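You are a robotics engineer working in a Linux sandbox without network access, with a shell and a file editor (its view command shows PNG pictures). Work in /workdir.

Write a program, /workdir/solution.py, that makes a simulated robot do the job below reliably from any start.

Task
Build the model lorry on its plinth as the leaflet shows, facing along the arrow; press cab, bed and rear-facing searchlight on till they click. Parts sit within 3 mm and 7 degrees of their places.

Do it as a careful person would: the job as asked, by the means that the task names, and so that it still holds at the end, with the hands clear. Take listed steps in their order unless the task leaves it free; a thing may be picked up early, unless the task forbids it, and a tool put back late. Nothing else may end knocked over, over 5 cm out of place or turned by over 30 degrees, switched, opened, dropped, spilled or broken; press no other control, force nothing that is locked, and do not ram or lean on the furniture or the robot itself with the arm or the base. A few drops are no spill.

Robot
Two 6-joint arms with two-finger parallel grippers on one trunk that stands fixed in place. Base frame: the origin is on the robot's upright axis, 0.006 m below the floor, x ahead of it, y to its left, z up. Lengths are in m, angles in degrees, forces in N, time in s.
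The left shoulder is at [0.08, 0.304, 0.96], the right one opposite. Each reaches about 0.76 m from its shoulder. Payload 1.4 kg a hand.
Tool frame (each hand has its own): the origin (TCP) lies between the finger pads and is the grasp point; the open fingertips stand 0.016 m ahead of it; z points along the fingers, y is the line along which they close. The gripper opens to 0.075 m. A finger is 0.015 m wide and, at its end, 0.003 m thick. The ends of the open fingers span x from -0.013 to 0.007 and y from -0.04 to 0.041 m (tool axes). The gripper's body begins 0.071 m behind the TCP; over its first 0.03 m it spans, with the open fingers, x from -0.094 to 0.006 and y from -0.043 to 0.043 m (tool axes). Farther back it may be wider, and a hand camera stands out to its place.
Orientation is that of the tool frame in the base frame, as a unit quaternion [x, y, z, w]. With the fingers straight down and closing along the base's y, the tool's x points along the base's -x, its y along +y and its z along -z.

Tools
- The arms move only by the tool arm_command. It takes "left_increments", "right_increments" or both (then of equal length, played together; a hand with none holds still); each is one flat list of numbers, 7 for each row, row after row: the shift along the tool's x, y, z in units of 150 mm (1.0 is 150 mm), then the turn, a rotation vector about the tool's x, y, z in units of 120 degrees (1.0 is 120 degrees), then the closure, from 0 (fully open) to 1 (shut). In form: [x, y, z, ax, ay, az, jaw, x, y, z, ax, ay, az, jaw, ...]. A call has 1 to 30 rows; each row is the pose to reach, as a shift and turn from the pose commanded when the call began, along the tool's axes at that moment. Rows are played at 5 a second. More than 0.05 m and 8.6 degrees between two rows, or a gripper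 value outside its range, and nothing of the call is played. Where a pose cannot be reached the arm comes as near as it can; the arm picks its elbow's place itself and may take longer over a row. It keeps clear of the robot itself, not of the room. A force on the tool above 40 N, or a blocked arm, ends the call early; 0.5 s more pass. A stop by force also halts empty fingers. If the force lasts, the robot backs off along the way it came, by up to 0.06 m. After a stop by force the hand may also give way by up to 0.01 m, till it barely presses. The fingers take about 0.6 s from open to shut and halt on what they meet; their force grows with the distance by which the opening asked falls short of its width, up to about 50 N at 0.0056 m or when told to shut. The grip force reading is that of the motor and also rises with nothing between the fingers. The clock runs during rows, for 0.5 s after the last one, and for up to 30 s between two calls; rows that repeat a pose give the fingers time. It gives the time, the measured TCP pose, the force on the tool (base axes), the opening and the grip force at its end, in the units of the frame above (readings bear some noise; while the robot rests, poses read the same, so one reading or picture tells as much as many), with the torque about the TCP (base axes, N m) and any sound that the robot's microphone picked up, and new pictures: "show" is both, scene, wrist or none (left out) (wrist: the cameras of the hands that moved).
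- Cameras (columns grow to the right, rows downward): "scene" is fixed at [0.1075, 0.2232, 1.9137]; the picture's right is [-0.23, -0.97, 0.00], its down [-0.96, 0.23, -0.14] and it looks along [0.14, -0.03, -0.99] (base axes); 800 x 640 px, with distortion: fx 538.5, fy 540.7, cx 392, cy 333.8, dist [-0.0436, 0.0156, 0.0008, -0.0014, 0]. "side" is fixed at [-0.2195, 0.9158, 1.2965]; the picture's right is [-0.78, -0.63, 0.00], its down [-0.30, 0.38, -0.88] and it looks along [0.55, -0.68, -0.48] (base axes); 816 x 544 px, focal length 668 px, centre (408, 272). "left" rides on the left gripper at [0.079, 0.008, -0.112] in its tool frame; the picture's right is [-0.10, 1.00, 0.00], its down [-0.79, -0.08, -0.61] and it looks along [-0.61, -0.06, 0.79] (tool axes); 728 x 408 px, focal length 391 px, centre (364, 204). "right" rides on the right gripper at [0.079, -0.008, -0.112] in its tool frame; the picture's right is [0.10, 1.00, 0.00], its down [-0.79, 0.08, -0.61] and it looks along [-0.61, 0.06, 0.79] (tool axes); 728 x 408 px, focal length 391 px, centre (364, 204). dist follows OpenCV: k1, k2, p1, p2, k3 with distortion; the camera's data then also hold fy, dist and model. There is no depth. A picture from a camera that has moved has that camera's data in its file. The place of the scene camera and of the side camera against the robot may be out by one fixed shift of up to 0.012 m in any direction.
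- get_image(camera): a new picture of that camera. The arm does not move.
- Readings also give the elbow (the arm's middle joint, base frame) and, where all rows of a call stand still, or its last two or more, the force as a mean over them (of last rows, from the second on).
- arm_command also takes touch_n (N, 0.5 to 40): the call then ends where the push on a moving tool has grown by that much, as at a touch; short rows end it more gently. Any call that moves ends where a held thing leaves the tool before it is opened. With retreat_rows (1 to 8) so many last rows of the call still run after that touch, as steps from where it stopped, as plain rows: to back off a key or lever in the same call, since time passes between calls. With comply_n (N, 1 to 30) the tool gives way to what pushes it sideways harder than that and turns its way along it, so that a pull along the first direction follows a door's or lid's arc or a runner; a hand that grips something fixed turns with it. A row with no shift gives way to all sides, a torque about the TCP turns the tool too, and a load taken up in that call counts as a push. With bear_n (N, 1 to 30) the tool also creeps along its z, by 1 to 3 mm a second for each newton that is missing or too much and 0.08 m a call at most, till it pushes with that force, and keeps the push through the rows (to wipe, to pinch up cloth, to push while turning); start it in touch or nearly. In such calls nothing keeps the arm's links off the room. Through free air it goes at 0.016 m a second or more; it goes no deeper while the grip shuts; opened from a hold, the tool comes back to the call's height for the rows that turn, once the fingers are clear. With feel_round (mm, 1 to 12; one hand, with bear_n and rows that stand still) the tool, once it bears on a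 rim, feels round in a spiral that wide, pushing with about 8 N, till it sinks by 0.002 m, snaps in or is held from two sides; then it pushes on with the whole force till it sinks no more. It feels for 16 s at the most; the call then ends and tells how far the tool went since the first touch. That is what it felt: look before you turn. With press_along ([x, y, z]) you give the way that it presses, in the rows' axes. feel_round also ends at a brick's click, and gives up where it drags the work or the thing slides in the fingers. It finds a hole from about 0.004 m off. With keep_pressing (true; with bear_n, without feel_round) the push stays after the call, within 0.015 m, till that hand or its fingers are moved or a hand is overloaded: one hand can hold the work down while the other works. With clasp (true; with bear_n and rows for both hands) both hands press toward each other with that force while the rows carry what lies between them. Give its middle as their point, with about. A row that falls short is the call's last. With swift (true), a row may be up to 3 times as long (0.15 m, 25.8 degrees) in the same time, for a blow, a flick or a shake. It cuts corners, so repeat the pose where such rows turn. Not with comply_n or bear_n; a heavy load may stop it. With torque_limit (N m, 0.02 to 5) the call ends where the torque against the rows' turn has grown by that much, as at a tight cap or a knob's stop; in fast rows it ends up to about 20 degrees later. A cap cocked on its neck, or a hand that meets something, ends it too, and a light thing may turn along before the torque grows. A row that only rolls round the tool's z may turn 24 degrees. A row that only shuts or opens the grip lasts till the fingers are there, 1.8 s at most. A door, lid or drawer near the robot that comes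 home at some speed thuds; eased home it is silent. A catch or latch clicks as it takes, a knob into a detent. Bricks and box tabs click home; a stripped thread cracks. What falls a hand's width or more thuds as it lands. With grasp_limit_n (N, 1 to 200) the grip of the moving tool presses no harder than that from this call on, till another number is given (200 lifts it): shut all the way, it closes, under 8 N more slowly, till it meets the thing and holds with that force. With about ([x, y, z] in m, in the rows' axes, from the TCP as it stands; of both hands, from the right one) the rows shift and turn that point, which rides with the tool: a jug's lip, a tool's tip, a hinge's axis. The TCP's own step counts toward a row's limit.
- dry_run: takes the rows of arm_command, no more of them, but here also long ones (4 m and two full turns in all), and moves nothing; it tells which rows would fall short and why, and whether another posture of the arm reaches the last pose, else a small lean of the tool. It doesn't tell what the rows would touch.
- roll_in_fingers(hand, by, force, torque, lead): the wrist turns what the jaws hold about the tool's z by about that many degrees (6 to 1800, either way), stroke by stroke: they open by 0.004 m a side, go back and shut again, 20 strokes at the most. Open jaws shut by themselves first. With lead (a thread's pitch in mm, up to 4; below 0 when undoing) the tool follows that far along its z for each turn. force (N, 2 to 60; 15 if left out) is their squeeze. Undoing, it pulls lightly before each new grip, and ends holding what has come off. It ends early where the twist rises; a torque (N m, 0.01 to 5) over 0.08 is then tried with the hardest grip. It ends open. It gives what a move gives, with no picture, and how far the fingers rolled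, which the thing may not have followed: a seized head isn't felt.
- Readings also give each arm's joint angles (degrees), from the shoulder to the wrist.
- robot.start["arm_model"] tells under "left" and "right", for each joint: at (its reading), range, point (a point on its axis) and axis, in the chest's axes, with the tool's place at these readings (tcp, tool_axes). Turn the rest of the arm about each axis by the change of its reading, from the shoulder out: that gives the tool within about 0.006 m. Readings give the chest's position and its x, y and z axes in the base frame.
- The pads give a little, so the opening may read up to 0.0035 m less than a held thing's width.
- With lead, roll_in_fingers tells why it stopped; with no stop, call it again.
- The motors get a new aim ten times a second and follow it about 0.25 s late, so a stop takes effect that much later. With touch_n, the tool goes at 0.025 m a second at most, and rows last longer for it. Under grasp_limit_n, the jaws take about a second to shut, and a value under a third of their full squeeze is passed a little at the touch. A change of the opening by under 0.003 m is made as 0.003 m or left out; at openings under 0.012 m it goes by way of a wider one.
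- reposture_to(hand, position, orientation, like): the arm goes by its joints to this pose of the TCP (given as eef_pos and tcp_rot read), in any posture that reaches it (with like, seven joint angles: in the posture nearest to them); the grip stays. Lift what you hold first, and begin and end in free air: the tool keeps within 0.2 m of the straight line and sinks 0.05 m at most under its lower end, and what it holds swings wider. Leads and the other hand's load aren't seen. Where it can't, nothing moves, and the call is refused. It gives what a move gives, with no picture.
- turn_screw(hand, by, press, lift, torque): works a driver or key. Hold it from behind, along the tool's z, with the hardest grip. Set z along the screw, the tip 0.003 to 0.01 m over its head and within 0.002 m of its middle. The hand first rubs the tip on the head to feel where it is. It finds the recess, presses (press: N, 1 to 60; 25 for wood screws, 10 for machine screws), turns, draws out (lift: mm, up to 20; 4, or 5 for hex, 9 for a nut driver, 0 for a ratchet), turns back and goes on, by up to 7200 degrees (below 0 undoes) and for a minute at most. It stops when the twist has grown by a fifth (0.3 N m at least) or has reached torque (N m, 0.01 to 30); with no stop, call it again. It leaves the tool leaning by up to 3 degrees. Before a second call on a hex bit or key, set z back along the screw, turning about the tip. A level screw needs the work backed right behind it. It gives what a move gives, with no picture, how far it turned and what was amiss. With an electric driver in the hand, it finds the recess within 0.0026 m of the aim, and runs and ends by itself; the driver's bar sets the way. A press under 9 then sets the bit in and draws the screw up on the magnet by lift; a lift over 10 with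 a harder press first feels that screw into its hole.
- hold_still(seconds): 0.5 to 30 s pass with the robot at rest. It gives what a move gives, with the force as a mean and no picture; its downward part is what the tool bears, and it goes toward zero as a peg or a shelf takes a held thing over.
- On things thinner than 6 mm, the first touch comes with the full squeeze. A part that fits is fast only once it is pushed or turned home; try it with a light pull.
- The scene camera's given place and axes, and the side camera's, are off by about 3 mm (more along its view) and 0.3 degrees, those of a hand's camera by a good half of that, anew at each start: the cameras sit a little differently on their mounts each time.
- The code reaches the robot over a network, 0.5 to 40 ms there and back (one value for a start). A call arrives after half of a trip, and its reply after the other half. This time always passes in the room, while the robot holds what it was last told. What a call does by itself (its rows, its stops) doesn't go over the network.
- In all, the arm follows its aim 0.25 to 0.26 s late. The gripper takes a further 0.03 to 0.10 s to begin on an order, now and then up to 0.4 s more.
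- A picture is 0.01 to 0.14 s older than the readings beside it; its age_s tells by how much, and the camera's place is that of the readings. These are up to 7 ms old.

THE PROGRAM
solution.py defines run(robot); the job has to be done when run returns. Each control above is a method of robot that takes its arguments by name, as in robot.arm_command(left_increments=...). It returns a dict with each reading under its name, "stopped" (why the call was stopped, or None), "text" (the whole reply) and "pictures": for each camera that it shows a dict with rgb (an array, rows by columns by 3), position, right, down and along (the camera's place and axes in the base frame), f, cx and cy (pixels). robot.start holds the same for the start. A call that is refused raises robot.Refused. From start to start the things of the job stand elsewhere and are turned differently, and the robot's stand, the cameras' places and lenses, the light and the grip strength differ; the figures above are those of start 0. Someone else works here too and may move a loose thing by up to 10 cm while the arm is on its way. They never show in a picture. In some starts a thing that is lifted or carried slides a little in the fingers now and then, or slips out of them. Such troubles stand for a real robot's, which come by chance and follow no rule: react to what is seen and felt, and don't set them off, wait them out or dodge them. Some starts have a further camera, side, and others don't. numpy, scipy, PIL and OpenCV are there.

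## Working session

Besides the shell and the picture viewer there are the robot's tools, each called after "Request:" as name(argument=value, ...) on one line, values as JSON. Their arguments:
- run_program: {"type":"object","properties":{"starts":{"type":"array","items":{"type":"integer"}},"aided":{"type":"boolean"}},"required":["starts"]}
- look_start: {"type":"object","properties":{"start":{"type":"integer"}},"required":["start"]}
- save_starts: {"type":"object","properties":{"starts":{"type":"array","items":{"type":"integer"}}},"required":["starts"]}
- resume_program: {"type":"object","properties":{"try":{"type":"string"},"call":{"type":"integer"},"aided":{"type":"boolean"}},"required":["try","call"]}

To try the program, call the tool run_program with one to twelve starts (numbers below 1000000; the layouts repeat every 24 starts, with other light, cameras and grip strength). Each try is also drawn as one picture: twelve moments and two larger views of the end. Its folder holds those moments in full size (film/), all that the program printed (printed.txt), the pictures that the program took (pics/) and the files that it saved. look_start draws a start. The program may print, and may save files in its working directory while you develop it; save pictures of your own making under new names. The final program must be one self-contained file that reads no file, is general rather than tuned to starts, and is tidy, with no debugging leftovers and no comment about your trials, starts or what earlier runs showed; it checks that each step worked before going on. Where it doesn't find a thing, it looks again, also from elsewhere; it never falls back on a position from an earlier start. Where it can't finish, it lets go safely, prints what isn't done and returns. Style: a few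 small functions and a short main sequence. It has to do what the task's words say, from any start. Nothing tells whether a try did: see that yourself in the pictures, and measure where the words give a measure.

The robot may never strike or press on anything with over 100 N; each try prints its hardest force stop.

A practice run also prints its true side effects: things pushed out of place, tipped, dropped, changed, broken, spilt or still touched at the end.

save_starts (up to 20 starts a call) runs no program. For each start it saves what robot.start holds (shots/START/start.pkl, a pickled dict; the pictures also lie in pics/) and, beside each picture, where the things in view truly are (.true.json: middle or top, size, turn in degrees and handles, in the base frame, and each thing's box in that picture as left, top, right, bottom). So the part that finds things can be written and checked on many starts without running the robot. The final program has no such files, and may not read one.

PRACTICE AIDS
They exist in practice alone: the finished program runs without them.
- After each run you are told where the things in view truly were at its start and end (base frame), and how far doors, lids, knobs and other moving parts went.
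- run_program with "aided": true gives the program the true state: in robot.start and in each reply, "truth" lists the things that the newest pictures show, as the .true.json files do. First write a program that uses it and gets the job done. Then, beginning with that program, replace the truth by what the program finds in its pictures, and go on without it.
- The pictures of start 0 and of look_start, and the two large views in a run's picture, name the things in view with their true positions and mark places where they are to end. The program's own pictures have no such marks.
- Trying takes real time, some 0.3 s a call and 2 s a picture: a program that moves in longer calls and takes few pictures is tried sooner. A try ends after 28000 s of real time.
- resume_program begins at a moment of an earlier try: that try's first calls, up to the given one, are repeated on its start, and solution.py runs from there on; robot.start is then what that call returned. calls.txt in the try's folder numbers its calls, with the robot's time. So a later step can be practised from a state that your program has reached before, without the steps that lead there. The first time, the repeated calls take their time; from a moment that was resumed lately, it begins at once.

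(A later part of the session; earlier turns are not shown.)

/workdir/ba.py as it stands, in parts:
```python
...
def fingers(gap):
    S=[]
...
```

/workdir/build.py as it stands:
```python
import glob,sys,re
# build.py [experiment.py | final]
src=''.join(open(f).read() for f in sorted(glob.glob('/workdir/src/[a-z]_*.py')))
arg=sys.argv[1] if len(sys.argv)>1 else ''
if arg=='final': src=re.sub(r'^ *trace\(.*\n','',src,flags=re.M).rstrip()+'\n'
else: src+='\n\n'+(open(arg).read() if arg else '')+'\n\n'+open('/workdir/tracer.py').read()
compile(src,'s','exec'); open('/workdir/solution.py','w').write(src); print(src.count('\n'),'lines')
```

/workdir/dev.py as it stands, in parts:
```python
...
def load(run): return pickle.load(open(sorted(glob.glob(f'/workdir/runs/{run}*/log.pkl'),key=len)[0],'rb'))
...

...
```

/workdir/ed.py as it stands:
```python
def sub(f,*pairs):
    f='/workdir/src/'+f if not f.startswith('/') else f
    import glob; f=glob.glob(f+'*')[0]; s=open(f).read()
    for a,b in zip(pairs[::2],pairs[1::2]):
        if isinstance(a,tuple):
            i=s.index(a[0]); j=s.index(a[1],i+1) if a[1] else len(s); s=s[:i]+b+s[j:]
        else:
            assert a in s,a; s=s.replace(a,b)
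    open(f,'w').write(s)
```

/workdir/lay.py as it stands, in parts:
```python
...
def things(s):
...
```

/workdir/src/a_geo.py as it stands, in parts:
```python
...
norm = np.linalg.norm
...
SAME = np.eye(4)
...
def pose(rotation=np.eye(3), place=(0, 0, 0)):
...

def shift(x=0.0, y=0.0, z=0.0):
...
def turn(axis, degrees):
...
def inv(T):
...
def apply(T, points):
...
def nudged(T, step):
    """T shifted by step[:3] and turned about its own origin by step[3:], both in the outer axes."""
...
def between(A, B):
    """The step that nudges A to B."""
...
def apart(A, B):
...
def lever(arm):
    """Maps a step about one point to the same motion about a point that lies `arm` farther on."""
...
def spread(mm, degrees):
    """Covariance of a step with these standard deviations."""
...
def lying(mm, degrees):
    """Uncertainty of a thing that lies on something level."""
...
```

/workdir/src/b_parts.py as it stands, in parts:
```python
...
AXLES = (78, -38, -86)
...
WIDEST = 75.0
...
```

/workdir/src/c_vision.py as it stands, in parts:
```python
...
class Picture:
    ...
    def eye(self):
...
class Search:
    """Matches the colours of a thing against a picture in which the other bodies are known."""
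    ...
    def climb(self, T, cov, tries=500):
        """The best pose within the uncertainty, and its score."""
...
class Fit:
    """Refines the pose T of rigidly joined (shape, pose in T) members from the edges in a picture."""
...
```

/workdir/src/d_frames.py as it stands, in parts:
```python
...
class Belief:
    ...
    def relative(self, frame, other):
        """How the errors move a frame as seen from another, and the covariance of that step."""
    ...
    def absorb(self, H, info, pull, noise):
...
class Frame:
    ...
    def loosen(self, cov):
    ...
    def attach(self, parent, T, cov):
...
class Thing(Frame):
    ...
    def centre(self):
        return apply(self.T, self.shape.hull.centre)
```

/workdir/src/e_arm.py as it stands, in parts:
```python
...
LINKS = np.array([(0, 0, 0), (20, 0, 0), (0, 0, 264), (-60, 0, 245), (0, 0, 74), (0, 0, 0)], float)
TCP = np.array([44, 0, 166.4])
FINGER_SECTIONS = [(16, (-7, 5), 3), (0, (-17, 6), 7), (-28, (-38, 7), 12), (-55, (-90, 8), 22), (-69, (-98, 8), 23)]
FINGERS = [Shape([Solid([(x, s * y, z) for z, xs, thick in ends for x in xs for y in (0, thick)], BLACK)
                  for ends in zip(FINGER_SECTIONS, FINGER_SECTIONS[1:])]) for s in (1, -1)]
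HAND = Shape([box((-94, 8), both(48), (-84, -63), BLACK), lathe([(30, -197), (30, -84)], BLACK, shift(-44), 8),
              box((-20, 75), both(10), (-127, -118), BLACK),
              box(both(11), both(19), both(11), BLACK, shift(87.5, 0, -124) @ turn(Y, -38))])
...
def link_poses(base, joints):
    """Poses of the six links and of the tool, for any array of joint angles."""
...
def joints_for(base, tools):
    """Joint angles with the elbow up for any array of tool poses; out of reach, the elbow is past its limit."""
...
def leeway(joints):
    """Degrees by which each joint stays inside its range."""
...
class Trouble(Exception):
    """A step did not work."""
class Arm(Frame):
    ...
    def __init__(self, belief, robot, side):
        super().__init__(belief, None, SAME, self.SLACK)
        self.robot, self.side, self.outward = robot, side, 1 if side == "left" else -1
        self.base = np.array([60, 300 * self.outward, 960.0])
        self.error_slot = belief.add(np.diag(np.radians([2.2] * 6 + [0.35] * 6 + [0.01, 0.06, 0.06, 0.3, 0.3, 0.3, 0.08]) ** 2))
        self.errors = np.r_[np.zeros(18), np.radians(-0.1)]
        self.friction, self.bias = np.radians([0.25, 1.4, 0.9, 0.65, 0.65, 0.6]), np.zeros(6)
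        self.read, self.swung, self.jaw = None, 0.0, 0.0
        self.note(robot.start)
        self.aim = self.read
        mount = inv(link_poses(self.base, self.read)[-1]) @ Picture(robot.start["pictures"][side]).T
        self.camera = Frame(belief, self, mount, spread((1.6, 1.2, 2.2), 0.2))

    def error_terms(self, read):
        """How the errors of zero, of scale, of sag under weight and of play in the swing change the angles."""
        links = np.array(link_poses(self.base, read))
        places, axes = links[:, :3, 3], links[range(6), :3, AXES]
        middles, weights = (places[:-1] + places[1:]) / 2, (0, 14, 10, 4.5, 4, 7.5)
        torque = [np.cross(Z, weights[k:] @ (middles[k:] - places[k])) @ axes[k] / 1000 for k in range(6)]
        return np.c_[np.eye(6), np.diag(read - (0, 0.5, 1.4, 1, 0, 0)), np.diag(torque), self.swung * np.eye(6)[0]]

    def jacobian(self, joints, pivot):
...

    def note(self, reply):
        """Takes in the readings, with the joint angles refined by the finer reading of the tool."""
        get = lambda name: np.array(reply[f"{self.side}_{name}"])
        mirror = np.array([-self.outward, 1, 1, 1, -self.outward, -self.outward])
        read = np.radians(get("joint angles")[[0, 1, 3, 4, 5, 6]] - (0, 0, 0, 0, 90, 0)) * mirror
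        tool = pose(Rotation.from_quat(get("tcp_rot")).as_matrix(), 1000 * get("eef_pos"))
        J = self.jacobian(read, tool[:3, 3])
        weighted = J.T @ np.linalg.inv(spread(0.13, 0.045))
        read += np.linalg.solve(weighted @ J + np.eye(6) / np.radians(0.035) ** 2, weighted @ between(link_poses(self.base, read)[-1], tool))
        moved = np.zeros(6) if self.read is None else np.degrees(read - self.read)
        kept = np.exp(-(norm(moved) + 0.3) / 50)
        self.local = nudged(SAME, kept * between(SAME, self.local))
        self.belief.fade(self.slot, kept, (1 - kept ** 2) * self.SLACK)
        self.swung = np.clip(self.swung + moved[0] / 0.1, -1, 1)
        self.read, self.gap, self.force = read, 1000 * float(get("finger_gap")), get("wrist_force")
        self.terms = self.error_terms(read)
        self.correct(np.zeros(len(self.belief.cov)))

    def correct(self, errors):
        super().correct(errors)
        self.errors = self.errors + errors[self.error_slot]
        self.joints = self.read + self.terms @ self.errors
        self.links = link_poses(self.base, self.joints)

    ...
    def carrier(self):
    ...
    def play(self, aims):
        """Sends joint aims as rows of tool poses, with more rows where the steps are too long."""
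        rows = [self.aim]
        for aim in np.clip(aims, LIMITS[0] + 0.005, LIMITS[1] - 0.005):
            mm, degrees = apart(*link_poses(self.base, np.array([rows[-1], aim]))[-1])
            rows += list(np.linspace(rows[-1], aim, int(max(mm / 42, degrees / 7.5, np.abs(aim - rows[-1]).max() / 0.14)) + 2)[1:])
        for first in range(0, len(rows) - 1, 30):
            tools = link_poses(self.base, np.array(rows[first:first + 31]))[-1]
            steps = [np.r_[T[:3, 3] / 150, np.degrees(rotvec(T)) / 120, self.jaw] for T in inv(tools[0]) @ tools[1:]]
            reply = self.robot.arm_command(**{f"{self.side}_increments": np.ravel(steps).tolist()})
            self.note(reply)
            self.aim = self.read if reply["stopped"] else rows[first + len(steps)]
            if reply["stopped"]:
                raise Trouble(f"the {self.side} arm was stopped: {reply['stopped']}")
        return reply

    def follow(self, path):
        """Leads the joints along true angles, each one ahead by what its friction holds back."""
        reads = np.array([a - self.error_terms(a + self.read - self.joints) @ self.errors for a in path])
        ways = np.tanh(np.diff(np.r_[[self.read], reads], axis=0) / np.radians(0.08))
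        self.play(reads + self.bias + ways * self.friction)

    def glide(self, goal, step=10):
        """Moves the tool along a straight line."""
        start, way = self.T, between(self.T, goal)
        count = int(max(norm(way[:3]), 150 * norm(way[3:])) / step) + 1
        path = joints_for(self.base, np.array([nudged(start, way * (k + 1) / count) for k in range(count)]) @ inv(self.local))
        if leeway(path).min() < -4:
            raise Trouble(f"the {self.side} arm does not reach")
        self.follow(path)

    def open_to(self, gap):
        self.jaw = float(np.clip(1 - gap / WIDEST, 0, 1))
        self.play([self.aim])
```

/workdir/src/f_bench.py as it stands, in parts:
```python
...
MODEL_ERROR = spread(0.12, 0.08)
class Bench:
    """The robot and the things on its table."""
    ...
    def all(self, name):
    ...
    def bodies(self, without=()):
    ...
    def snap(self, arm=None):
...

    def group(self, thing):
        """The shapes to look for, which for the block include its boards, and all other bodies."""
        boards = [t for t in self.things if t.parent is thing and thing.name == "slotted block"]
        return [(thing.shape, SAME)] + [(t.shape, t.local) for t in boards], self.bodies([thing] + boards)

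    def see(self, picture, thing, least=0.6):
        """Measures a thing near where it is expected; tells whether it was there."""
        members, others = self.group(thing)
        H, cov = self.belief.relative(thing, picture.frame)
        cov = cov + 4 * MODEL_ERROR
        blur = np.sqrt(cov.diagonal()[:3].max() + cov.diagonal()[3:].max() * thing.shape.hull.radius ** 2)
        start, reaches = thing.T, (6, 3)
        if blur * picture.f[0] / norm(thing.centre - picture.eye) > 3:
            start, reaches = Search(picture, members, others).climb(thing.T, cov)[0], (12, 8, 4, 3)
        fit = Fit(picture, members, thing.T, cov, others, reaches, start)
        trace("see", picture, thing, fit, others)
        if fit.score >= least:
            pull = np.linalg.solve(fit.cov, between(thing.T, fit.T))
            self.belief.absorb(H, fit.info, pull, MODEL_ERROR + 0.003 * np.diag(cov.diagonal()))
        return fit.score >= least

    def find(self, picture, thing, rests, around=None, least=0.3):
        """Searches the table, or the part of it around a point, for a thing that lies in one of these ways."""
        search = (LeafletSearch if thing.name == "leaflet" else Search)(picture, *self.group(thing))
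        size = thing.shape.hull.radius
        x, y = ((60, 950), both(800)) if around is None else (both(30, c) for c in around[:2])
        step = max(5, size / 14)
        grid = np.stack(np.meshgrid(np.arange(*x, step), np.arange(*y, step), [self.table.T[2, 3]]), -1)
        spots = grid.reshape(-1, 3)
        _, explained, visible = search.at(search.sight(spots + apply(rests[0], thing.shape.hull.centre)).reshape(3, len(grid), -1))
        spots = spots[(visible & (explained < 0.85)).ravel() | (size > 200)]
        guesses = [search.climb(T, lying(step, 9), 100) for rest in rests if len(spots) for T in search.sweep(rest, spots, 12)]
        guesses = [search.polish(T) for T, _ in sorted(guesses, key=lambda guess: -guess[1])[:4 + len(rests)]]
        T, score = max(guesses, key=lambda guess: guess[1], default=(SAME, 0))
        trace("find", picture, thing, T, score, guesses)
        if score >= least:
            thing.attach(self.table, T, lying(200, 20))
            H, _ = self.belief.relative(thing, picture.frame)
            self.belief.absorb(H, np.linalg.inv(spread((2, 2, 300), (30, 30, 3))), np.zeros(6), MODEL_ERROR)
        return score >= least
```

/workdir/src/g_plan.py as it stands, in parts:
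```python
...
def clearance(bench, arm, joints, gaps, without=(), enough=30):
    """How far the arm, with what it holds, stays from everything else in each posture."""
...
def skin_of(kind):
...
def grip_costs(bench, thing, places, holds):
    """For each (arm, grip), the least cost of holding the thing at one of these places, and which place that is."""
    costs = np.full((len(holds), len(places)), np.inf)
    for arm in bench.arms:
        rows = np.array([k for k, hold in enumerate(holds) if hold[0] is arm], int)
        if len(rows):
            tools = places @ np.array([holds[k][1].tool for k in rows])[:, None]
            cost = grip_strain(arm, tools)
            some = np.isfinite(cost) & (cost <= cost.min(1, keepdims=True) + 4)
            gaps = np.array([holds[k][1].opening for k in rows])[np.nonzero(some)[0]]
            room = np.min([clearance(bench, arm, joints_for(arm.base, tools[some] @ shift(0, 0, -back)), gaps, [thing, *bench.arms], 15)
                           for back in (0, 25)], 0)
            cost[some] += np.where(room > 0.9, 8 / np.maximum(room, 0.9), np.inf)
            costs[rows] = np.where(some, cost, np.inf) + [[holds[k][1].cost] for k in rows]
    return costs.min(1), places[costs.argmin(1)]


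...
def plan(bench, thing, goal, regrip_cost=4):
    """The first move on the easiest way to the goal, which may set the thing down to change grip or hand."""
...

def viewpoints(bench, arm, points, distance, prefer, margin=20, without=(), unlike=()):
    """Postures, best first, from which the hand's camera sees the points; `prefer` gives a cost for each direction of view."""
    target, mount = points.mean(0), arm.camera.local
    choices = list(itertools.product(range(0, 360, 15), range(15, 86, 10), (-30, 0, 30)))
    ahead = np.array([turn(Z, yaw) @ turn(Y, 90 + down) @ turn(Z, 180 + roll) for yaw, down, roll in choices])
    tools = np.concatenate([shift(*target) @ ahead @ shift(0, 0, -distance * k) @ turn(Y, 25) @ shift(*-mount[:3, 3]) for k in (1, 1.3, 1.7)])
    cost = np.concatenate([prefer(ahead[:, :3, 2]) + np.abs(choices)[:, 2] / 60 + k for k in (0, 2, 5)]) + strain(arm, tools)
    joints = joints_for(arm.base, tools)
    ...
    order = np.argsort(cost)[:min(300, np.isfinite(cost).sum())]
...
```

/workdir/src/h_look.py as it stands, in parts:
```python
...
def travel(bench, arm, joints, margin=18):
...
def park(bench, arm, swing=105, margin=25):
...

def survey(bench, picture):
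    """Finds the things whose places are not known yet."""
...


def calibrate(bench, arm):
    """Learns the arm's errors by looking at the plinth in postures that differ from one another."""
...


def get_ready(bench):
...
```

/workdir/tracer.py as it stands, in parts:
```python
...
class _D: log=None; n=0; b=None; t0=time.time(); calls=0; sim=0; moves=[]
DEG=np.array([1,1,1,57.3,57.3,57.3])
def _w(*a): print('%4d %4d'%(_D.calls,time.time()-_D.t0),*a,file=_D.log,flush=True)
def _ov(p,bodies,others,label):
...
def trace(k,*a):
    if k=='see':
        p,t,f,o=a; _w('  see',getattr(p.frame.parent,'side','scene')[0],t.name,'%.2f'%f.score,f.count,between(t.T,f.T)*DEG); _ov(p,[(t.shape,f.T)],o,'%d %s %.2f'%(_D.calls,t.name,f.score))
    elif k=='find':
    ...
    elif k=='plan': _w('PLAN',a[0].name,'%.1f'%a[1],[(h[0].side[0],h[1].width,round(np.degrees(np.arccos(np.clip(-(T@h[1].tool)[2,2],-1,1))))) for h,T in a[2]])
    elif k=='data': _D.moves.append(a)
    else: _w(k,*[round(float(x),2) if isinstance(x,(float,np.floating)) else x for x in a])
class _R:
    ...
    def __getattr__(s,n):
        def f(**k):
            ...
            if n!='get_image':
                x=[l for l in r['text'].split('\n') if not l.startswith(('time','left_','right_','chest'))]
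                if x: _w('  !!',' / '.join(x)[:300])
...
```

View /workdir/start0/pics/000_scene.png

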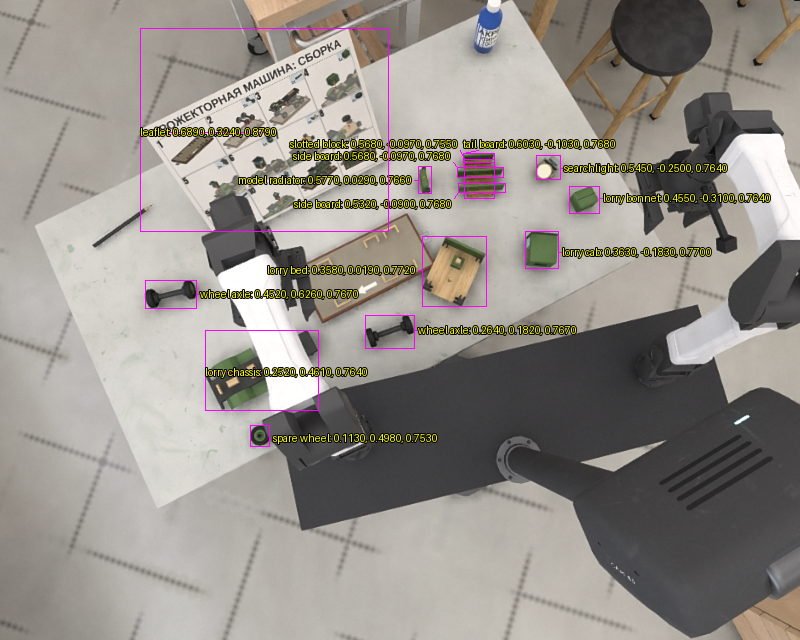

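View /workdir/start0/pics/000_side.png

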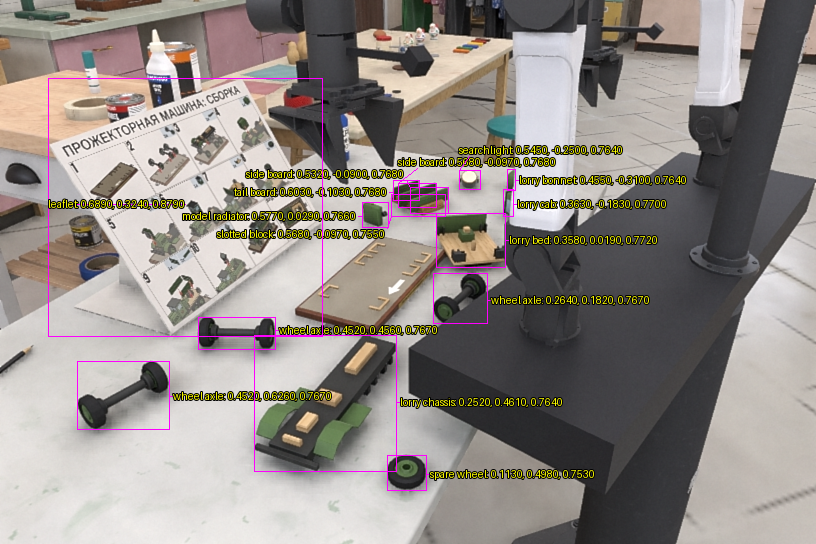

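```bash
cd /workdir && cat an1.py plot.py mont.py lay.py; ls runs; grep -m1 allow runs/009_start0/log.txt | cut -c1-400
```

```text
from dev import *
from plot import scatter
from scipy.optimize import least_squares
ims=[]; D=[pickle.load(open(f'runs/009_start{s}/data.pkl','rb')) for s in (0,1)]
dg=np.degrees
for tag in ('one','two','pulse'):
    for j in range(6):
        S=[]
        for d in D:
            x=np.array([(dg(e[1][2]-e[1][0])[j],dg(e[2][0]-e[1][0])[j]) for e in d if e[0]==tag]); S.append((x[:,0],x[:,1]))
        ims.append(scatter(S,f'{tag} J{j+1}',280,250))
R=[]
for d in D:
    E=[e for e in d if e[0]=='cam']; base=np.array([60,300 if E[0][4]=='left' else -300,960.]); r=[]
    for e in E:
        seen,cov,P,M,joints,loc=e[3]; T=P@inv(seen)@inv(M); r.append(np.r_[dg(joints_for(base,T)-e[2][0]),dg(e[2][1]-e[2][0]),between(link_poses(base,joints)[-1],T)[:3],between(link_poses(base,e[2][0]+E[0][3][4]-E[0][2][0])[-1],T)[:3]])
    r=np.array(r); R.append(r); print(r.std(0))
for j in range(6): ims.append(scatter([(r[:,6+j],r[:,j]-r[:,j].mean()) for r in R],f'true-read vs lag J{j+1}',280,250))
cv2.imwrite('v/a.png',mont(ims,6))
import cv2,numpy as np
COL=[(200,0,0),(0,0,220),(0,150,0),(160,0,160),(0,140,200),(90,90,90)]
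def scatter(series,title='',w=300,h=220,xl=None,yl=None,line=False):
    im=np.full((h,w,3),255,np.uint8)
    xs=np.concatenate([s[0] for s in series]);ys=np.concatenate([s[1] for s in series])
    xl=xl or (xs.min(),xs.max()+1e-9); yl=yl or (ys.min(),ys.max()+1e-9)
    f=lambda x,y:(int(30+(x-xl[0])/(xl[1]-xl[0])*(w-40)),int(h-18-(y-yl[0])/(yl[1]-yl[0])*(h-34)))
    def ticks(l):
        s=10**np.floor(np.log10((l[1]-l[0])/2)); s*=[k for k in (1,2,5,10) if (l[1]-l[0])/s/k<8][0]
        return np.arange(np.ceil(l[0]/s),np.floor(l[1]/s)+1)*s
    for t in ticks(xl): cv2.line(im,f(t,yl[0]),f(t,yl[1]),(225,)*3); cv2.putText(im,'%.3g'%t,(f(t,0)[0]-10,h-4),0,.35,(0,0,0))
    for t in ticks(yl): cv2.line(im,f(xl[0],t),f(xl[1],t),(225,)*3); cv2.putText(im,'%.3g'%t,(0,f(0,t)[1]+4),0,.35,(0,0,0))
    for (x,y),c in zip(series,COL*5):
        P=[f(a,b) for a,b in zip(x,y)]
        for p in P: cv2.circle(im,p,2,c,-1)
        if line: cv2.polylines(im,[np.array(P)],False,c)
    cv2.putText(im,title,(35,12),0,.45,(0,0,0)); return im
import cv2, numpy as np, sys
def mont(ims, cols, scale=1.0):
    ims=[cv2.imread(i) if isinstance(i,str) else i for i in ims]
    ims=[cv2.resize(i,None,fx=scale,fy=scale,interpolation=cv2.INTER_AREA if scale<1 else cv2.INTER_CUBIC) for i in ims]
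    h=max(i.shape[0] for i in ims); w=max(i.shape[1] for i in ims)
    rows=(len(ims)+cols-1)//cols
    o=np.zeros((rows*h,cols*w,3),np.uint8)
    for k,i in enumerate(ims):
        o[k//cols*h:k//cols*h+i.shape[0],k%cols*w:k%cols*w+i.shape[1]]=i
    return o
if __name__=='__main__':
    cv2.imwrite(sys.argv[1],mont(sys.argv[4:],int(sys.argv[2]),float(sys.argv[3])))
import json,glob,pickle,numpy as np
def things(s):
    out=[]
    for f in sorted(glob.glob(f'shots/{s}/pics/*.true.json')):
        for t in json.load(open(f))['things']:
            if not any(o['name']==t['name'] and o['centre']==t['centre'] for o in out): out.append(t)
    return out
if __name__=='__main__':
  names=['lorry chassis','model radiator','lorry bonnet','spare wheel','lorry cab','lorry bed','searchlight','slotted block','leaflet']
  print(names)
  for s in range(24):
    T=things(s)
    row=[]
    for n in names:
        t=[t for t in T if t['name']==n]
        if not t: row.append('-'); continue
        t=t[0]
        row.append('%d,%d,%d'%(t['centre'][0]*100,t['centre'][1]*100,t['yaw'])+(('t%d'%t['tilt']) if t['tilt']>3 else ''))
    print(s,'z%.3f'%[t for t in T if t['name']=='wheel axle'][0]['foot_top_z'][0],' | '.join(row))
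  import collections
  sz=collections.defaultdict(set)
  for s in range(24):
    for t in things(s): sz[t['name']].add(tuple(t['size']))
  print(dict(sz))
003_start0
004_start0
005_start1
005_start16
005_start2
005_start9
006_start16
006_start9
007_start16
008_start16
009_start0
009_start1
   1    2   !! left joints allow a turn about the tool's z of: [130.0, -130.0]
```

```bash
cd /workdir && sed -i "s/if not l.startswith(('time','left_','right_','chest'))/if not l.startswith(('time','left_','right_','chest')) and 'joints allow' not in l/" tracer.py && cat > an2.py <<'E'
from dev import *
dg=np.degrees
D=[pickle.load(open(f'runs/009_start{s}/data.pkl','rb')) for s in (0,1)]
for d in D:
    E=[e for e in d if e[0]=='cam']; base=np.array([60,300 if E[0][4]=='left' else -300,960.]); tr=[];rd=[];lag=[]
    for e in E:
        seen,cov,P,M,joints,loc=e[3]; T=P@inv(seen)@inv(M); tr.append(dg(joints_for(base,T))); rd.append(dg(e[2][0])); lag.append(dg(e[2][1]-e[2][0]))
    tr,rd,lag=map(np.array,(tr,rd,lag)); print(rd[0])
    for j in range(6):
        out=[]
        for b in (.03,.06,.1,.15,.2,.3):
            s=[0]
            for m in np.diff(rd[:,j]): s.append(np.clip(s[-1]+m/b,-1,1))
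            y=(tr-rd)[3:,j]
            A=np.c_[np.ones(len(s)),s,lag[:,j]][3:]; c=np.linalg.lstsq(A,y,rcond=None)[0]; c2=np.linalg.lstsq(A[:,:2],y,rcond=None)[0]
            out.append('b%.2f %.3f(%.2f %.2f) %.3f'%(b,np.std(A@c-y),c[1],c[2],np.std(A[:,:2]@c2-y)))
        c=np.polyfit(lag[3:,j],y,1)
        print(j+1,'%.3f lagonly %.3f(%.2f)'%(y.std(),np.std(np.polyval(c,lag[3:,j])-y),c[0]),' | '.join(out[1:]))
L=load('006_start16'); print(type(L),len(L)); e=L[5]; print(type(e), [type(x) for x in e] if isinstance(e,(tuple,list)) else e.keys())
E
python3 an2.py
```

```text
[-25.99  34.3   87.71  55.99   1.43  50.19]
1 0.114 lagonly 0.067(-0.51) b0.06 0.062(-0.03 -0.45) 0.097 | b0.10 0.051(-0.07 -0.34) 0.072 | b0.15 0.029(-0.13 -0.17) 0.036 | b0.20 0.031(-0.17 -0.12) 0.034 | b0.30 0.062(-0.06 -0.42) 0.087
2 0.047 lagonly 0.024(-0.06) b0.06 0.022(-0.02 -0.05) 0.038 | b0.10 0.023(-0.01 -0.06) 0.043 | b0.15 0.023(-0.01 -0.06) 0.045 | b0.20 0.023(-0.01 -0.06) 0.045 | b0.30 0.023(-0.01 -0.06) 0.045
3 0.033 lagonly 0.033(-0.01) b0.06 0.031(-0.02 0.01) 0.031 | b0.10 0.032(-0.01 0.00) 0.032 | b0.15 0.033(-0.01 -0.00) 0.033 | b0.20 0.033(-0.00 -0.00) 0.033 | b0.30 0.033(-0.00 -0.01) 0.033
4 0.059 lagonly 0.055(-0.07) b0.06 0.053(-0.02 -0.05) 0.055 | b0.10 0.054(-0.01 -0.05) 0.057 | b0.15 0.055(-0.01 -0.06) 0.057 | b0.20 0.055(-0.01 -0.06) 0.058 | b0.30 0.055(-0.01 -0.06) 0.058
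5 0.064 lagonly 0.038(-0.13) b0.06 0.028(-0.04 -0.07) 0.036 | b0.10 0.029(-0.05 -0.07) 0.036 | b0.15 0.031(-0.05 -0.08) 0.038 | b0.20 0.032(-0.05 -0.08) 0.040 | b0.30 0.033(-0.04 -0.10) 0.046
6 0.043 lagonly 0.033(-0.10) b0.06 0.024(-0.04 -0.04) 0.026 | b0.10 0.029(-0.03 -0.08) 0.035 | b0.15 0.032(-0.02 -0.09) 0.041 | b0.20 0.033(-0.01 -0.10) 0.043 | b0.30 0.033(-0.00 -0.10) 0.043
[ 40.18  46.3   67.71  66.43   0.72 -53.39]
1 0.103 lagonly 0.075(-0.56) b0.06 0.052(-0.08 -0.28) 0.060 | b0.10 0.036(-0.12 -0.14) 0.039 | b0.15 0.026(-0.15 -0.10) 0.027 | b0.20 0.041(-0.15 -0.19) 0.045 | b0.30 0.055(-0.11 -0.37) 0.070
2 0.039 lagonly 0.030(-0.04) b0.06 0.028(-0.02 -0.02) 0.032 | b0.10 0.030(-0.01 -0.03) 0.037 | b0.15 0.030(0.00 -0.04) 0.039 | b0.20 0.030(0.00 -0.04) 0.039 | b0.30 0.030(0.00 -0.04) 0.039
3 0.047 lagonly 0.040(-0.04) b0.06 0.038(-0.02 -0.04) 0.044 | b0.10 0.038(-0.02 -0.04) 0.045 | b0.15 0.039(-0.01 -0.05) 0.046 | b0.20 0.039(-0.01 -0.05) 0.047 | b0.30 0.039(-0.01 -0.05) 0.047
4 0.057 lagonly 0.048(-0.09) b0.06 0.033(-0.05 -0.05) 0.036 | b0.10 0.035(-0.04 -0.06) 0.041 | b0.15 0.038(-0.04 -0.07) 0.045 | b0.20 0.040(-0.03 -0.08) 0.048 | b0.30 0.044(-0.02 -0.08) 0.053
5 0.054 lagonly 0.039(-0.12) b0.06 0.026(-0.05 -0.06) 0.031 | b0.10 0.032(-0.04 -0.08) 0.040 | b0.15 0.036(-0.02 -0.10) 0.048 | b0.20 0.038(-0.01 -0.11) 0.051 | b0.30 0.038(-0.01 -0.11) 0.052
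6 0.041 lagonly 0.028(-0.08) b0.06 0.024(-0.02 -0.05) 0.029 | b0.10 0.026(-0.02 -0.06) 0.033 | b0.15 0.027(-0.01 -0.07) 0.036 | b0.20 0.027(-0.01 -0.07) 0.038 | b0.30 0.028(-0.01 -0.07) 0.040Traceback (most recent call last):
  File "/workdir/an2.py", line 19, in <module>
    L=load('006_start16'); print(type(L),len(L)); e=L[5]; print(type(e), [type(x) for x in e] if isinstance(e,(tuple,list)) else e.keys())
  File "/workdir/dev.py", line 7, in load
    def load(run): return pickle.load(open(sorted(glob.glob(f'/workdir/runs/{run}*/log.pkl'),key=len)[0],'rb'))
                                           ~~~~~~~~~~~~~~~~~~~~~~~~~~~~~~~~~~~~~~~~~~~~~~~~~~~~~~~~~~^^^
IndexError: list index out of range
```

```bash
cd /workdir && cat > /tmp/e.py <<'E'
import sys; sys.path.insert(0,'/workdir')
from ed import sub
sub('e_',
'TCP = np.array([44, 0, 166.4])\n','''TCP = np.array([44, 0, 166.4])
STIFFNESS = np.array([80, 80, 80, 10, 10, 10]) * 1000.0
BACKLASH = np.radians([0.16, 0.02, 0.02, 0.05, 0.05, 0.04])
GIVE = np.array([0.05, 0.04, 0.04, 0.06, 0.06, 0.05])
SCATTER = np.radians([0.1, 0.4, 0.25, 0.15, 0.15, 0.15])
''',
'[2.2] * 6 + [0.35] * 6 + [0.01, 0.06, 0.06, 0.3, 0.3, 0.3, 0.08]','[2.2] * 6 + [0.35] * 6 + [0.01, 0.06, 0.06, 0.3, 0.3, 0.3]',
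'np.r_[np.zeros(18), np.radians(-0.1)]','np.zeros(18)',
('        self.read, self.swung, self.jaw','        mount = '),'''        self.read = self.aim = self.taken_up = self.reading(robot.start)
        self.jaw, self.clicks = 0.0, 0
        self.note(robot.start)
''',
'of zero, of scale, of sag under weight and of play in the swing','of zero, of scale and of sag under weight',
', self.swung * np.eye(6)[0]]',']',
('    def note(','        get = '),'''    def reading(self, reply):
        """The joint angles, refined by the finer reading of the tool."""
''',
('        read += np.linalg.solve','        self.local = nudged(SAME'),'''        miss = between(link_poses(self.base, read)[-1], tool)
        return read + np.linalg.solve(weighted @ J + np.eye(6) / np.radians(0.035) ** 2, weighted @ miss)

    def note(self, reply):
        read = self.reading(reply)
        kept = np.exp(-(np.degrees(norm(read - self.read)) + 0.2) / 50)
''',
('        self.swung = np.clip','        self.terms ='),'''        self.read, self.gap = read, 1000 * float(reply[f"{self.side}_finger_gap"])
        self.taken_up = np.clip(self.taken_up, read - BACKLASH, read + BACKLASH)
        self.clicks += "click" in reply["text"]
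        trace("note", self, reply)
''',
'self.joints = self.read + self.terms @ self.errors','self.joints = self.taken_up - GIVE * (self.aim - self.read) + self.terms @ self.errors',
'''            self.note(reply)
            self.aim = self.read if reply["stopped"] else rows[first + len(steps)]
''','''            self.aim = self.reading(reply) if reply["stopped"] else rows[first + len(steps)]
            self.note(reply)
''',
'        return reply\n','',
('    def follow(','    def glide'),'''    def lead(self, reads, extra=0.0):
        """Leads the joints through these readings, each one ahead by its friction, which is learnt on the way."""
        steps, before = np.diff(np.r_[[self.read], reads], axis=0), self.read
        ways = np.tanh(steps / np.radians(0.04))
        self.play(reads + self.bias + ways * (self.friction + extra))
        slid = (np.abs(ways[-1]) > 0.9) & (np.abs(self.read - before) > np.radians(0.4)) & (leeway(self.aim) > 1)
        short = np.clip(reads[-1] - self.read + ways[-1] * extra, *np.radians([-0.5, 0.5])) * slid
        self.bias = self.bias + 0.25 * short
        self.friction = np.maximum(self.friction + 0.12 * short * ways[-1], 0.002)

    def follow(self, path):
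        self.lead(np.array([a - self.error_terms(a + self.read - self.joints) @ self.errors for a in path]))

''',
('    def open_to(',None),'''    def settle(self, goal, weights, tries=25):
        """Steps as few joints as will do till the weighted miss is below 1; returns the number of steps."""
        extra = np.zeros(6)
        for count in range(tries):
            miss = weights @ between(self.T, goal)
            trace("settle", miss)
            if norm(miss) < 1 + 0.04 * count:
                break
            A = (weights @ self.jacobian(self.joints, self.T[:3, 3])) * self.SUBSETS[:, None]
            steps = np.linalg.pinv(A) @ miss
            left = norm(miss - np.einsum("sij,sj->si", A, steps), axis=1)
            step = steps[(norm(A * SCATTER, axis=(1, 2)) + left + 20 * np.maximum(left - 0.75 - 0.03 * count, 0)).argmin()]
            step, before = np.clip(step, -0.06, 0.06) * (np.abs(step) > 1e-6), self.read
            step += (step != 0) * (self.taken_up - self.read + np.sign(step) * BACKLASH)
            self.lead([self.read + step], extra)
            extra = np.where(np.abs(self.read - before) < 0.3 * np.abs(step), extra + 0.15 * self.friction, 0)
        return count

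    def sink(self, mm):
        """Lowers the tool by the shoulder alone, so that its way is known exactly."""
        aim = self.read + self.bias
        aim[1] += mm / abs(self.jacobian(self.joints, self.T[:3, 3])[2, 1]) + 1.1 * self.friction[1]
        self.play(np.linspace(self.read + self.bias, aim, 5)[2:])

    def bear(self, goal, forces):
        """Aims at the goal and pushes on what is there with each of the forces in turn."""
        way = joints_for(self.base, goal @ inv(self.local)) - self.joints
        share = np.minimum(np.arange(1, len(forces) + 1) / min(len(forces), 4), 1)[:, None]
        push = forces @ self.jacobian(self.joints, apply(self.T, (-1, 0, 8)))[:3] / STIFFNESS
        unloaded = self.joints - self.terms @ self.errors
        self.play(unloaded + self.bias + share * way + np.tanh(way / np.radians(0.2)) * self.friction + (1 + GIVE) * push)

    def relax(self):
        for _ in range(1 + (np.abs(self.aim - self.read).max() > 0.08)):
            self.play(np.linspace(self.aim, self.read + self.bias - GIVE * (self.aim - self.read), 4)[1:])

    def open_to(self, gap):
        jaw = float(np.clip(1 - gap / WIDEST, 0, 1))
        if jaw != self.jaw:
            self.jaw = jaw
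            self.play([self.aim] * 2)


''')
sub('f_',
('    def group(','    def find('),'''    def group(self, thing):
        """The shapes to look for, which include what sits fast on the thing, and all other bodies."""
        riders = [t for t in self.things if t.parent is thing and thing.name in ("slotted block", "chassis")]
        return [(thing.shape, SAME)] + [(t.shape, t.local) for t in riders], self.bodies([thing] + riders)

    def match(self, picture, thing, cov):
        members, others = self.group(thing)
        blur = np.sqrt(cov.diagonal()[:3].max() + cov.diagonal()[3:].max() * thing.shape.hull.radius ** 2)
        start, reaches = thing.T, (6, 3)
        if blur * picture.f[0] / norm(thing.centre - picture.eye) > 5:
            start, reaches = Search(picture, members, others).climb(thing.T, cov)[0], (12, 8, 4, 3)
        return Fit(picture, members, thing.T, cov, others, reaches, start)

    def see(self, picture, thing, doubt=None, least=0.6):
        """Measures a thing near where it is expected, or as far off as the doubt allows; tells whether it was there."""
        H, cov = self.belief.relative(thing, picture.frame)
        fit = self.match(picture, thing, cov + 4 * MODEL_ERROR)
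        if doubt is not None and fit.score < 0.88:
            axes = np.kron(np.eye(2), thing.carrier[:3, :3])
            other = self.match(picture, thing, cov + axes @ doubt @ axes.T)
            if other.score > max(fit.score + 0.06, least):
                fit, cov = other, cov + axes @ doubt @ axes.T
                thing.loosen(doubt)
                trace("doubted")
        trace("see", picture, thing, fit, self.group(thing))
        if fit.score >= least:
            pull = np.linalg.solve(fit.cov, between(thing.T, fit.T))
            self.belief.absorb(H, fit.info, pull, MODEL_ERROR + 0.003 * np.diag(cov.diagonal()))
        return fit.score >= least

''')
sub('g_',
'def viewpoints(','''def way_out(bench, arm, tool, ways):
    """The nearest pose on one of the straight ways from the tool pose at which the arm has room to travel."""
    best, lengths = (-np.inf, tool), np.arange(0, 80, 5)
    for rank, way in enumerate(ways):
        tools = np.array([shift(*way * length) @ tool for length in lengths])
        joints = joints_for(arm.base, tools)
        room = clearance(bench, arm, joints, arm.gap, enough=14)
        in_reach = np.minimum(leeway(joints), leeway(joints - arm.errors[:6])).min(1) > 0
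        fine = np.cumprod((in_reach & (room > min(room[0], 3) - 1)) | ((lengths <= 15) & (rank == 0)))
        worth = np.where(fine, room - 0.02 * np.abs(lengths - 25) - rank, -np.inf)
        best = max(best, (worth.max(), tools[worth.argmax()]), key=lambda pair: pair[0])
    return best[1]


def viewpoints(''')
sub('h_',
('def survey(','def calibrate'),'''def survey(bench):
    """Checks from overhead that the loose things are still in their places, and finds those that are not."""
    for arm in bench.arms:
        park(bench, arm, margin=25 if bench.ground is not None else 50)
    picture = bench.snap()
    for thing in bench.things[3:]:
        if thing.parent is bench.table and Search(picture, *bench.group(thing)).climb(thing.T, lying(4, 3), 60)[1] < 0.1:
            trace("gone", thing.name)
            if not bench.find(picture, thing, [thing.rest], least=0.2):
                trace("not found", thing.name)
    for thing in bench.things:
        if not thing.parent and "board" not in thing.name and bench.find(picture, thing, thing.kind.rests[:1], least=0.2):
            for board_, y in zip(bench.things[-3:], (-36, 0, 36)) if thing.name == "slotted block" else ():
                board_.attach(thing, thing.T @ shift(0, y, 22), spread((1, 0.5, 0.3), (3, 0.3, 0.5)))


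def inspect(bench, thing):
    """Measures a thing with the nearer hand's camera."""
    arm = min(bench.arms, key=lambda arm: norm(arm.base - thing.centre))
    target, used = thing.parent if thing.parent is bench["slotted block"] else thing, []
    arm.open_to(WIDEST)
    for _ in range(2):
        points = apply(target.T, skin_of(target.kind)[::4])
        used.append(viewpoints(bench, arm, points, 190 + target.shape.hull.radius / 2,
                               lambda ahead: 6 * np.abs(ahead[:, 2] + 0.8), without=[target], unlike=used)[0])
        travel(bench, arm, used[-1])
        picture = bench.snap(arm)
        if target.parent is bench.table and not bench.find(picture, target, [target.rest], target.centre):
            continue
        if bench.see(picture, target) and bench.see(picture, thing):
            return
    raise Trouble(f"the {thing.name} is not where it was")


''',
'''    for arm in bench.arms:
        park(bench, arm, margin=50)
    survey(bench, bench.snap())
''','    survey(bench)\n')
sub('d_',
'''        return apply(self.T, self.shape.hull.centre)
''','''        return apply(self.T, self.shape.hull.centre)

    @property
    def rest(self):
        """The way of lying that is nearest to its pose."""
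        return max(self.kind.rests, key=lambda rest: ((self.T @ self.kind.twins)[:, 2, :3] @ rest[2, :3]).max())
''')
E
python3 /tmp/e.py
cat > src/i_work.py <<'E'
# ---------------------------------------------------------------- handling the parts

SLIDE = spread((4, 0.3, 4), (1, 8, 1))


class Seat:
    """Where a part belongs on its carrier, and how it gets there.

    It enters `depth` above its place, by an opening of half length `span` that lies `foot` above its
    own origin, and has to be aimed within about `within`. It comes down `aside` of a close neighbour.
    """

    def __init__(self, name, carrier, local, depth, span, foot=0.0, within=0.5, aside=(0, 0), clicks=False):
        self.name, self.carrier, self.local, self.depth, self.span = name, carrier, local, depth, span
        self.foot, self.within, self.aside, self.clicks = foot, within, aside, clicks
        self.part = None

    @property
    def T(self):
        return self.carrier.T @ self.local

    def miss(self, part):
        """The step from the seat to the part, in the carrier's axes."""
        here = inv(self.carrier.T) @ part.T @ part.kind.twins
        return between(self.local, here[np.einsum("nij,ij->n", here[:, :3, :3], self.local[:3, :3]).argmax()])


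def leaflet_steps(bench):
    base, frame, bed_ = bench["plinth"], bench["chassis"], bench["bed"]
    return [*[Seat("axle", base, shift(x, 0, 21), 3, 30, -21, 0.6) for x in (AXLES[0], AXLES[2], AXLES[1])],
            Seat("chassis", base, shift(0, 0, 39.7), 13, 80, -25, 0.6),
            Seat("bonnet", frame, shift(76), 8.5, 20),
            Seat("radiator", frame, shift(107.6), 8.5, 20, aside=(4, 0)),
            Seat("cab", frame, shift(28.35), 8.5, 20, aside=(-4, 0), clicks=True),
            Seat("bed", frame, shift(-58), 8.5, 30, aside=(-4, 0), clicks=True),
            Seat("spare wheel", bed_, shift(-18.7, 0, 23.7), 18, 3, -7),
            *[Seat("side board", bed_, shift(2.7, y, 30.7), 15.7, 50, -14, 0.4, (-3, 0)) for y in (-40.2, 40.2)],
            Seat("tail board", bed_, shift(-54.1, 0, 30.7) @ turn(Z, 90), 15.7, 33, -14, 0.4),
            Seat("searchlight", bed_, shift(23.5, 0, 32.1), 8.5, 12, clicks=True)]


def backward(tool):
    """Directions in which open fingers can leave a part."""
    return [-(tool @ turn(Y, angle))[:3, 2] for angle in (0, 30, -30)]


def tolerance(mm, degrees):
    return np.linalg.inv(np.sqrt(spread(mm, degrees)))


def give_room(bench, arm):
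    for other in bench.arms:
        if other is not arm:
            park(bench, other)


def see_held(bench, arm, part, picture):
    """Measures how a part sits in the fingers."""
    if arm.gap < 1:
        part.parent = None
        raise Trouble(f"the {part.name} slipped out")
    part.loosen(spread((0.15, 0.03, 0.15), (0.1, 0.4, 0.1)))
    return bench.see(picture, part, SLIDE)


def pick(bench, part, move):
    arm, hold = move.arm, inv(part.T) @ move.start @ move.grip.tool
    give_room(bench, arm)
    arm.open_to(move.grip.opening)
    outside = way_out(bench, arm, part.T @ hold, backward(part.T @ hold))
    travel(bench, arm, joints_for(arm.base, outside))
    for goal, mm in ((inv(part.T) @ outside, (3, 2, 5)), (hold, (2, 1.5, 2)), (hold, (1.8, 1.2, 1.8))):
        if not bench.see(bench.snap(arm), part, lying(3, 5)):
            raise Trouble(f"the {part.name} is not where it was")
        if apart(arm.T, part.T @ goal)[0] > 8:
            arm.glide(part.T @ goal, 6)
        arm.settle(part.T @ goal, tolerance(mm, (2, 2.5, 2)) @ np.kron(np.eye(2), arm.T[:3, :3].T), 10)
    arm.open_to(move.grip.width + 3)
    arm.open_to(0)
    trace("gripped", arm.gap, move.grip.width, between(hold, inv(part.T) @ arm.T) * DEG)
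    if not -4 < arm.gap - move.grip.width < 3:
        raise Trouble(f"the grip on the {part.name} failed")
    planned = inv(move.grip.tool) @ min(map(inv, part.kind.twins), key=lambda twin: apart(twin @ hold, move.grip.tool)[1])
    local = nudged(planned, between(planned, inv(arm.T) @ part.T) * (1, 0, 1, 0, 1, 0))
    part.attach(arm, arm.T @ local, spread((0.6, 1.2, 0.6), 1.2))
    arm.glide(way_out(bench, arm, arm.T, [Z]), 5)
    see_held(bench, arm, part, bench.snap(arm))


def measure(bench, arm, part, seat):
    """Sees the held part and its carrier in one picture."""
    picture = bench.snap(arm)
    seen = see_held(bench, arm, part, picture)
    if seat.carrier is bench.table:
        return seen
    if seat.carrier is not bench["plinth"]:
        bench["chassis"].loosen(spread((0.4, 0.3, 0.02), (0.02, 0.02, 0.15)))
    return bench.see(picture, seat.carrier) and seen


def hover(arm, part, seat, tool):
    """Settles just above the seat's entry, on the arc by which the shoulder will lower the part."""
    entry = shift(0, 0, seat.depth) @ tool
    foot = seat.T[:3, 3] + (seat.depth + seat.foot) * Z
    arc = arm.jacobian(arm.joints, foot)[:3, 1]
    shear = np.eye(6)
    shear[:2, 2] = -arc[:2] / arc[2]
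    tilt = min(2.2, 90 / part.shape.hull.radius)
    weights = tolerance((seat.within, seat.within, 2.2), (tilt, tilt, np.degrees(seat.within / seat.span)))
    return arm.settle(shift(*3.5 * arc / arc[2]) @ entry, weights @ shear @ lever(foot - entry[:3, 3]))


def push(force, sway=0.0):
    """Forces that grow to a downward push and then sway round."""
    rising = [(0, 0, -force * k / 4) for k in (0, 0.5, 1, 2, 3, 4)]
    circling = [(sway * np.cos(a), sway * np.sin(a), -force) for a in np.arange(8 if sway else 0) * np.pi / 4]
    return np.array(rising + circling + rising[-1:])


def insert(bench, part, seat, move):
    """Carries the part over its seat and lowers it in, trying anew where it lands on the rim."""
    arm, end, random = move.arm, inv(seat.T) @ move.end, np.random.default_rng(len(bench.belief.cov))
    end = min(part.kind.twins, key=lambda twin: apart(twin, end)[1])
    tool = lambda x=0, y=0, z=0: shift(*seat.carrier.T[:3, :3] @ (x, y, z)) @ seat.T @ end @ inv(part.local)
    travel(bench, arm, joints_for(arm.base, way_out(bench, arm, tool(*seat.aside, seat.depth), [Z])))
    measure(bench, arm, part, seat)
    for attempt in range(8):
        arm.glide(tool(*seat.aside, seat.depth + 6), 5)
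        off = random.normal(size=2) * min(0.25 * attempt, 0.9)
        for round_ in range(4):
            measure(bench, arm, part, seat)
            if not hover(arm, part, seat, tool(*off)):
                break
        trace("hover", seat.miss(part) * DEG)
        arm.sink(seat.miss(part)[2] - seat.depth + 3)
        trace("sunk", seat.miss(part) * DEG)
        if seat.miss(part)[2] > seat.depth - 3:
            arm.bear(shift(0, 0, -1.5) @ arm.T, push(3, 1 if seat.depth else 0))
            trace("bore", seat.miss(part) * DEG)
        if 1 < seat.miss(part)[2] < seat.depth - 2:
            arm.bear(tool(), push(5, 1.5))
            trace("bore2", seat.miss(part) * DEG)
        measure(bench, arm, part, seat)
        trace("LOWERED", part.name, attempt, seat.miss(part) * DEG)
        if seat.miss(part)[2] < (5 if seat.clicks or not seat.depth else 2):
            return
    raise Trouble(f"the {part.name} does not go in")


def press(arm, part, seat):
    """Pushes harder and harder till the click is heard."""
    before = arm.clicks
    for low, high in ((5, 12), (12, 18), (18, 24), (24, 29), (29, 33)):
        arm.bear(shift(0, 0, -0.5) @ arm.T, np.linspace(low, high, 4)[:, None] * -Z)
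        trace("pressed", high, seat.miss(part) * DEG, _D.last[arm.side + "_wrist_force"])
        if arm.clicks > before:
            break
    return arm.clicks > before


def let_go(bench, arm, part, seat, opening):
    arm.relax()
    here = part.T
    arm.open_to(arm.gap + 4)
    arm.open_to(opening)
    part.attach(seat.carrier, here, spread(1, 2))
    arm.glide(way_out(bench, arm, arm.T, backward(arm.T)), 5)


def mount(bench, seat, taken):
    part = min((t for t in bench.all(seat.name) if t not in taken), key=lambda t: norm(t.centre - seat.T[:3, 3]))
    for _ in range(6):
        try:
            survey(bench)
            inspect(bench, part)
            move = plan(bench, part, seat.T)
            pick(bench, part, move)
        except Trouble as trouble:
            trace("TROUBLE", trouble)
            if "not where" not in str(trouble):
                raise
            continue
        place = seat if move.final else Seat(part.name, bench.table, inv(bench.table.T) @ move.end, 0, 40, within=3)
        insert(bench, part, place, move)
        if place.clicks:
            press(move.arm, part, seat)
        let_go(bench, move.arm, part, place, move.grip.opening)
        if move.final:
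            picture = bench.snap(move.arm)
            part.parent, T = None, part.T
            bench["chassis"].loosen(spread((0.4, 0.3, 0.02), (0.02, 0.02, 0.15)))
            part.attach(bench.table, T, spread(1, 2))
            bench.see(picture, seat.carrier)
            bench.see(picture, part)
            trace("PLACED", part.name, seat.miss(part) * DEG)
            if norm(seat.miss(part)[:3]) < 3:
                part.attach(seat.carrier, part.T if seat.carrier is bench["plinth"] else seat.T, spread(0.3, 0.3))
                seat.part = part
                return
    raise Trouble(f"the {part.name} is not on")


E
cat > src/z_main.py <<'E'
def run(robot):
    bench = Bench(robot)
    get_ready(bench)
    seats = leaflet_steps(bench)
    for seat in seats:
        mount(bench, seat, [s.part for s in seats])
    for arm in bench.arms:
        park(bench, arm)
E
python3 - <<'E'
import sys; sys.path.insert(0,'/workdir')
from ed import sub
sub('/workdir/tracer.py',"_ov(p,[(t.shape,f.T)],o,","_ov(p,[(s,f.T@L) for s,L in o[0]],o[1],",
"    elif k=='data'","""    elif k=='note': r=a[0]; _D.moves.append((_D.calls,r.side,r.read,r.aim,np.r_[a[1][r.side+'_wrist_force'],a[1][r.side+'_torque']],r.bias,r.friction,r.gap))
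    elif k=='settle': _w('    settle',a[0])
    elif k=='data'""")
E
python3 build.py
```

```text
1573 lines
```

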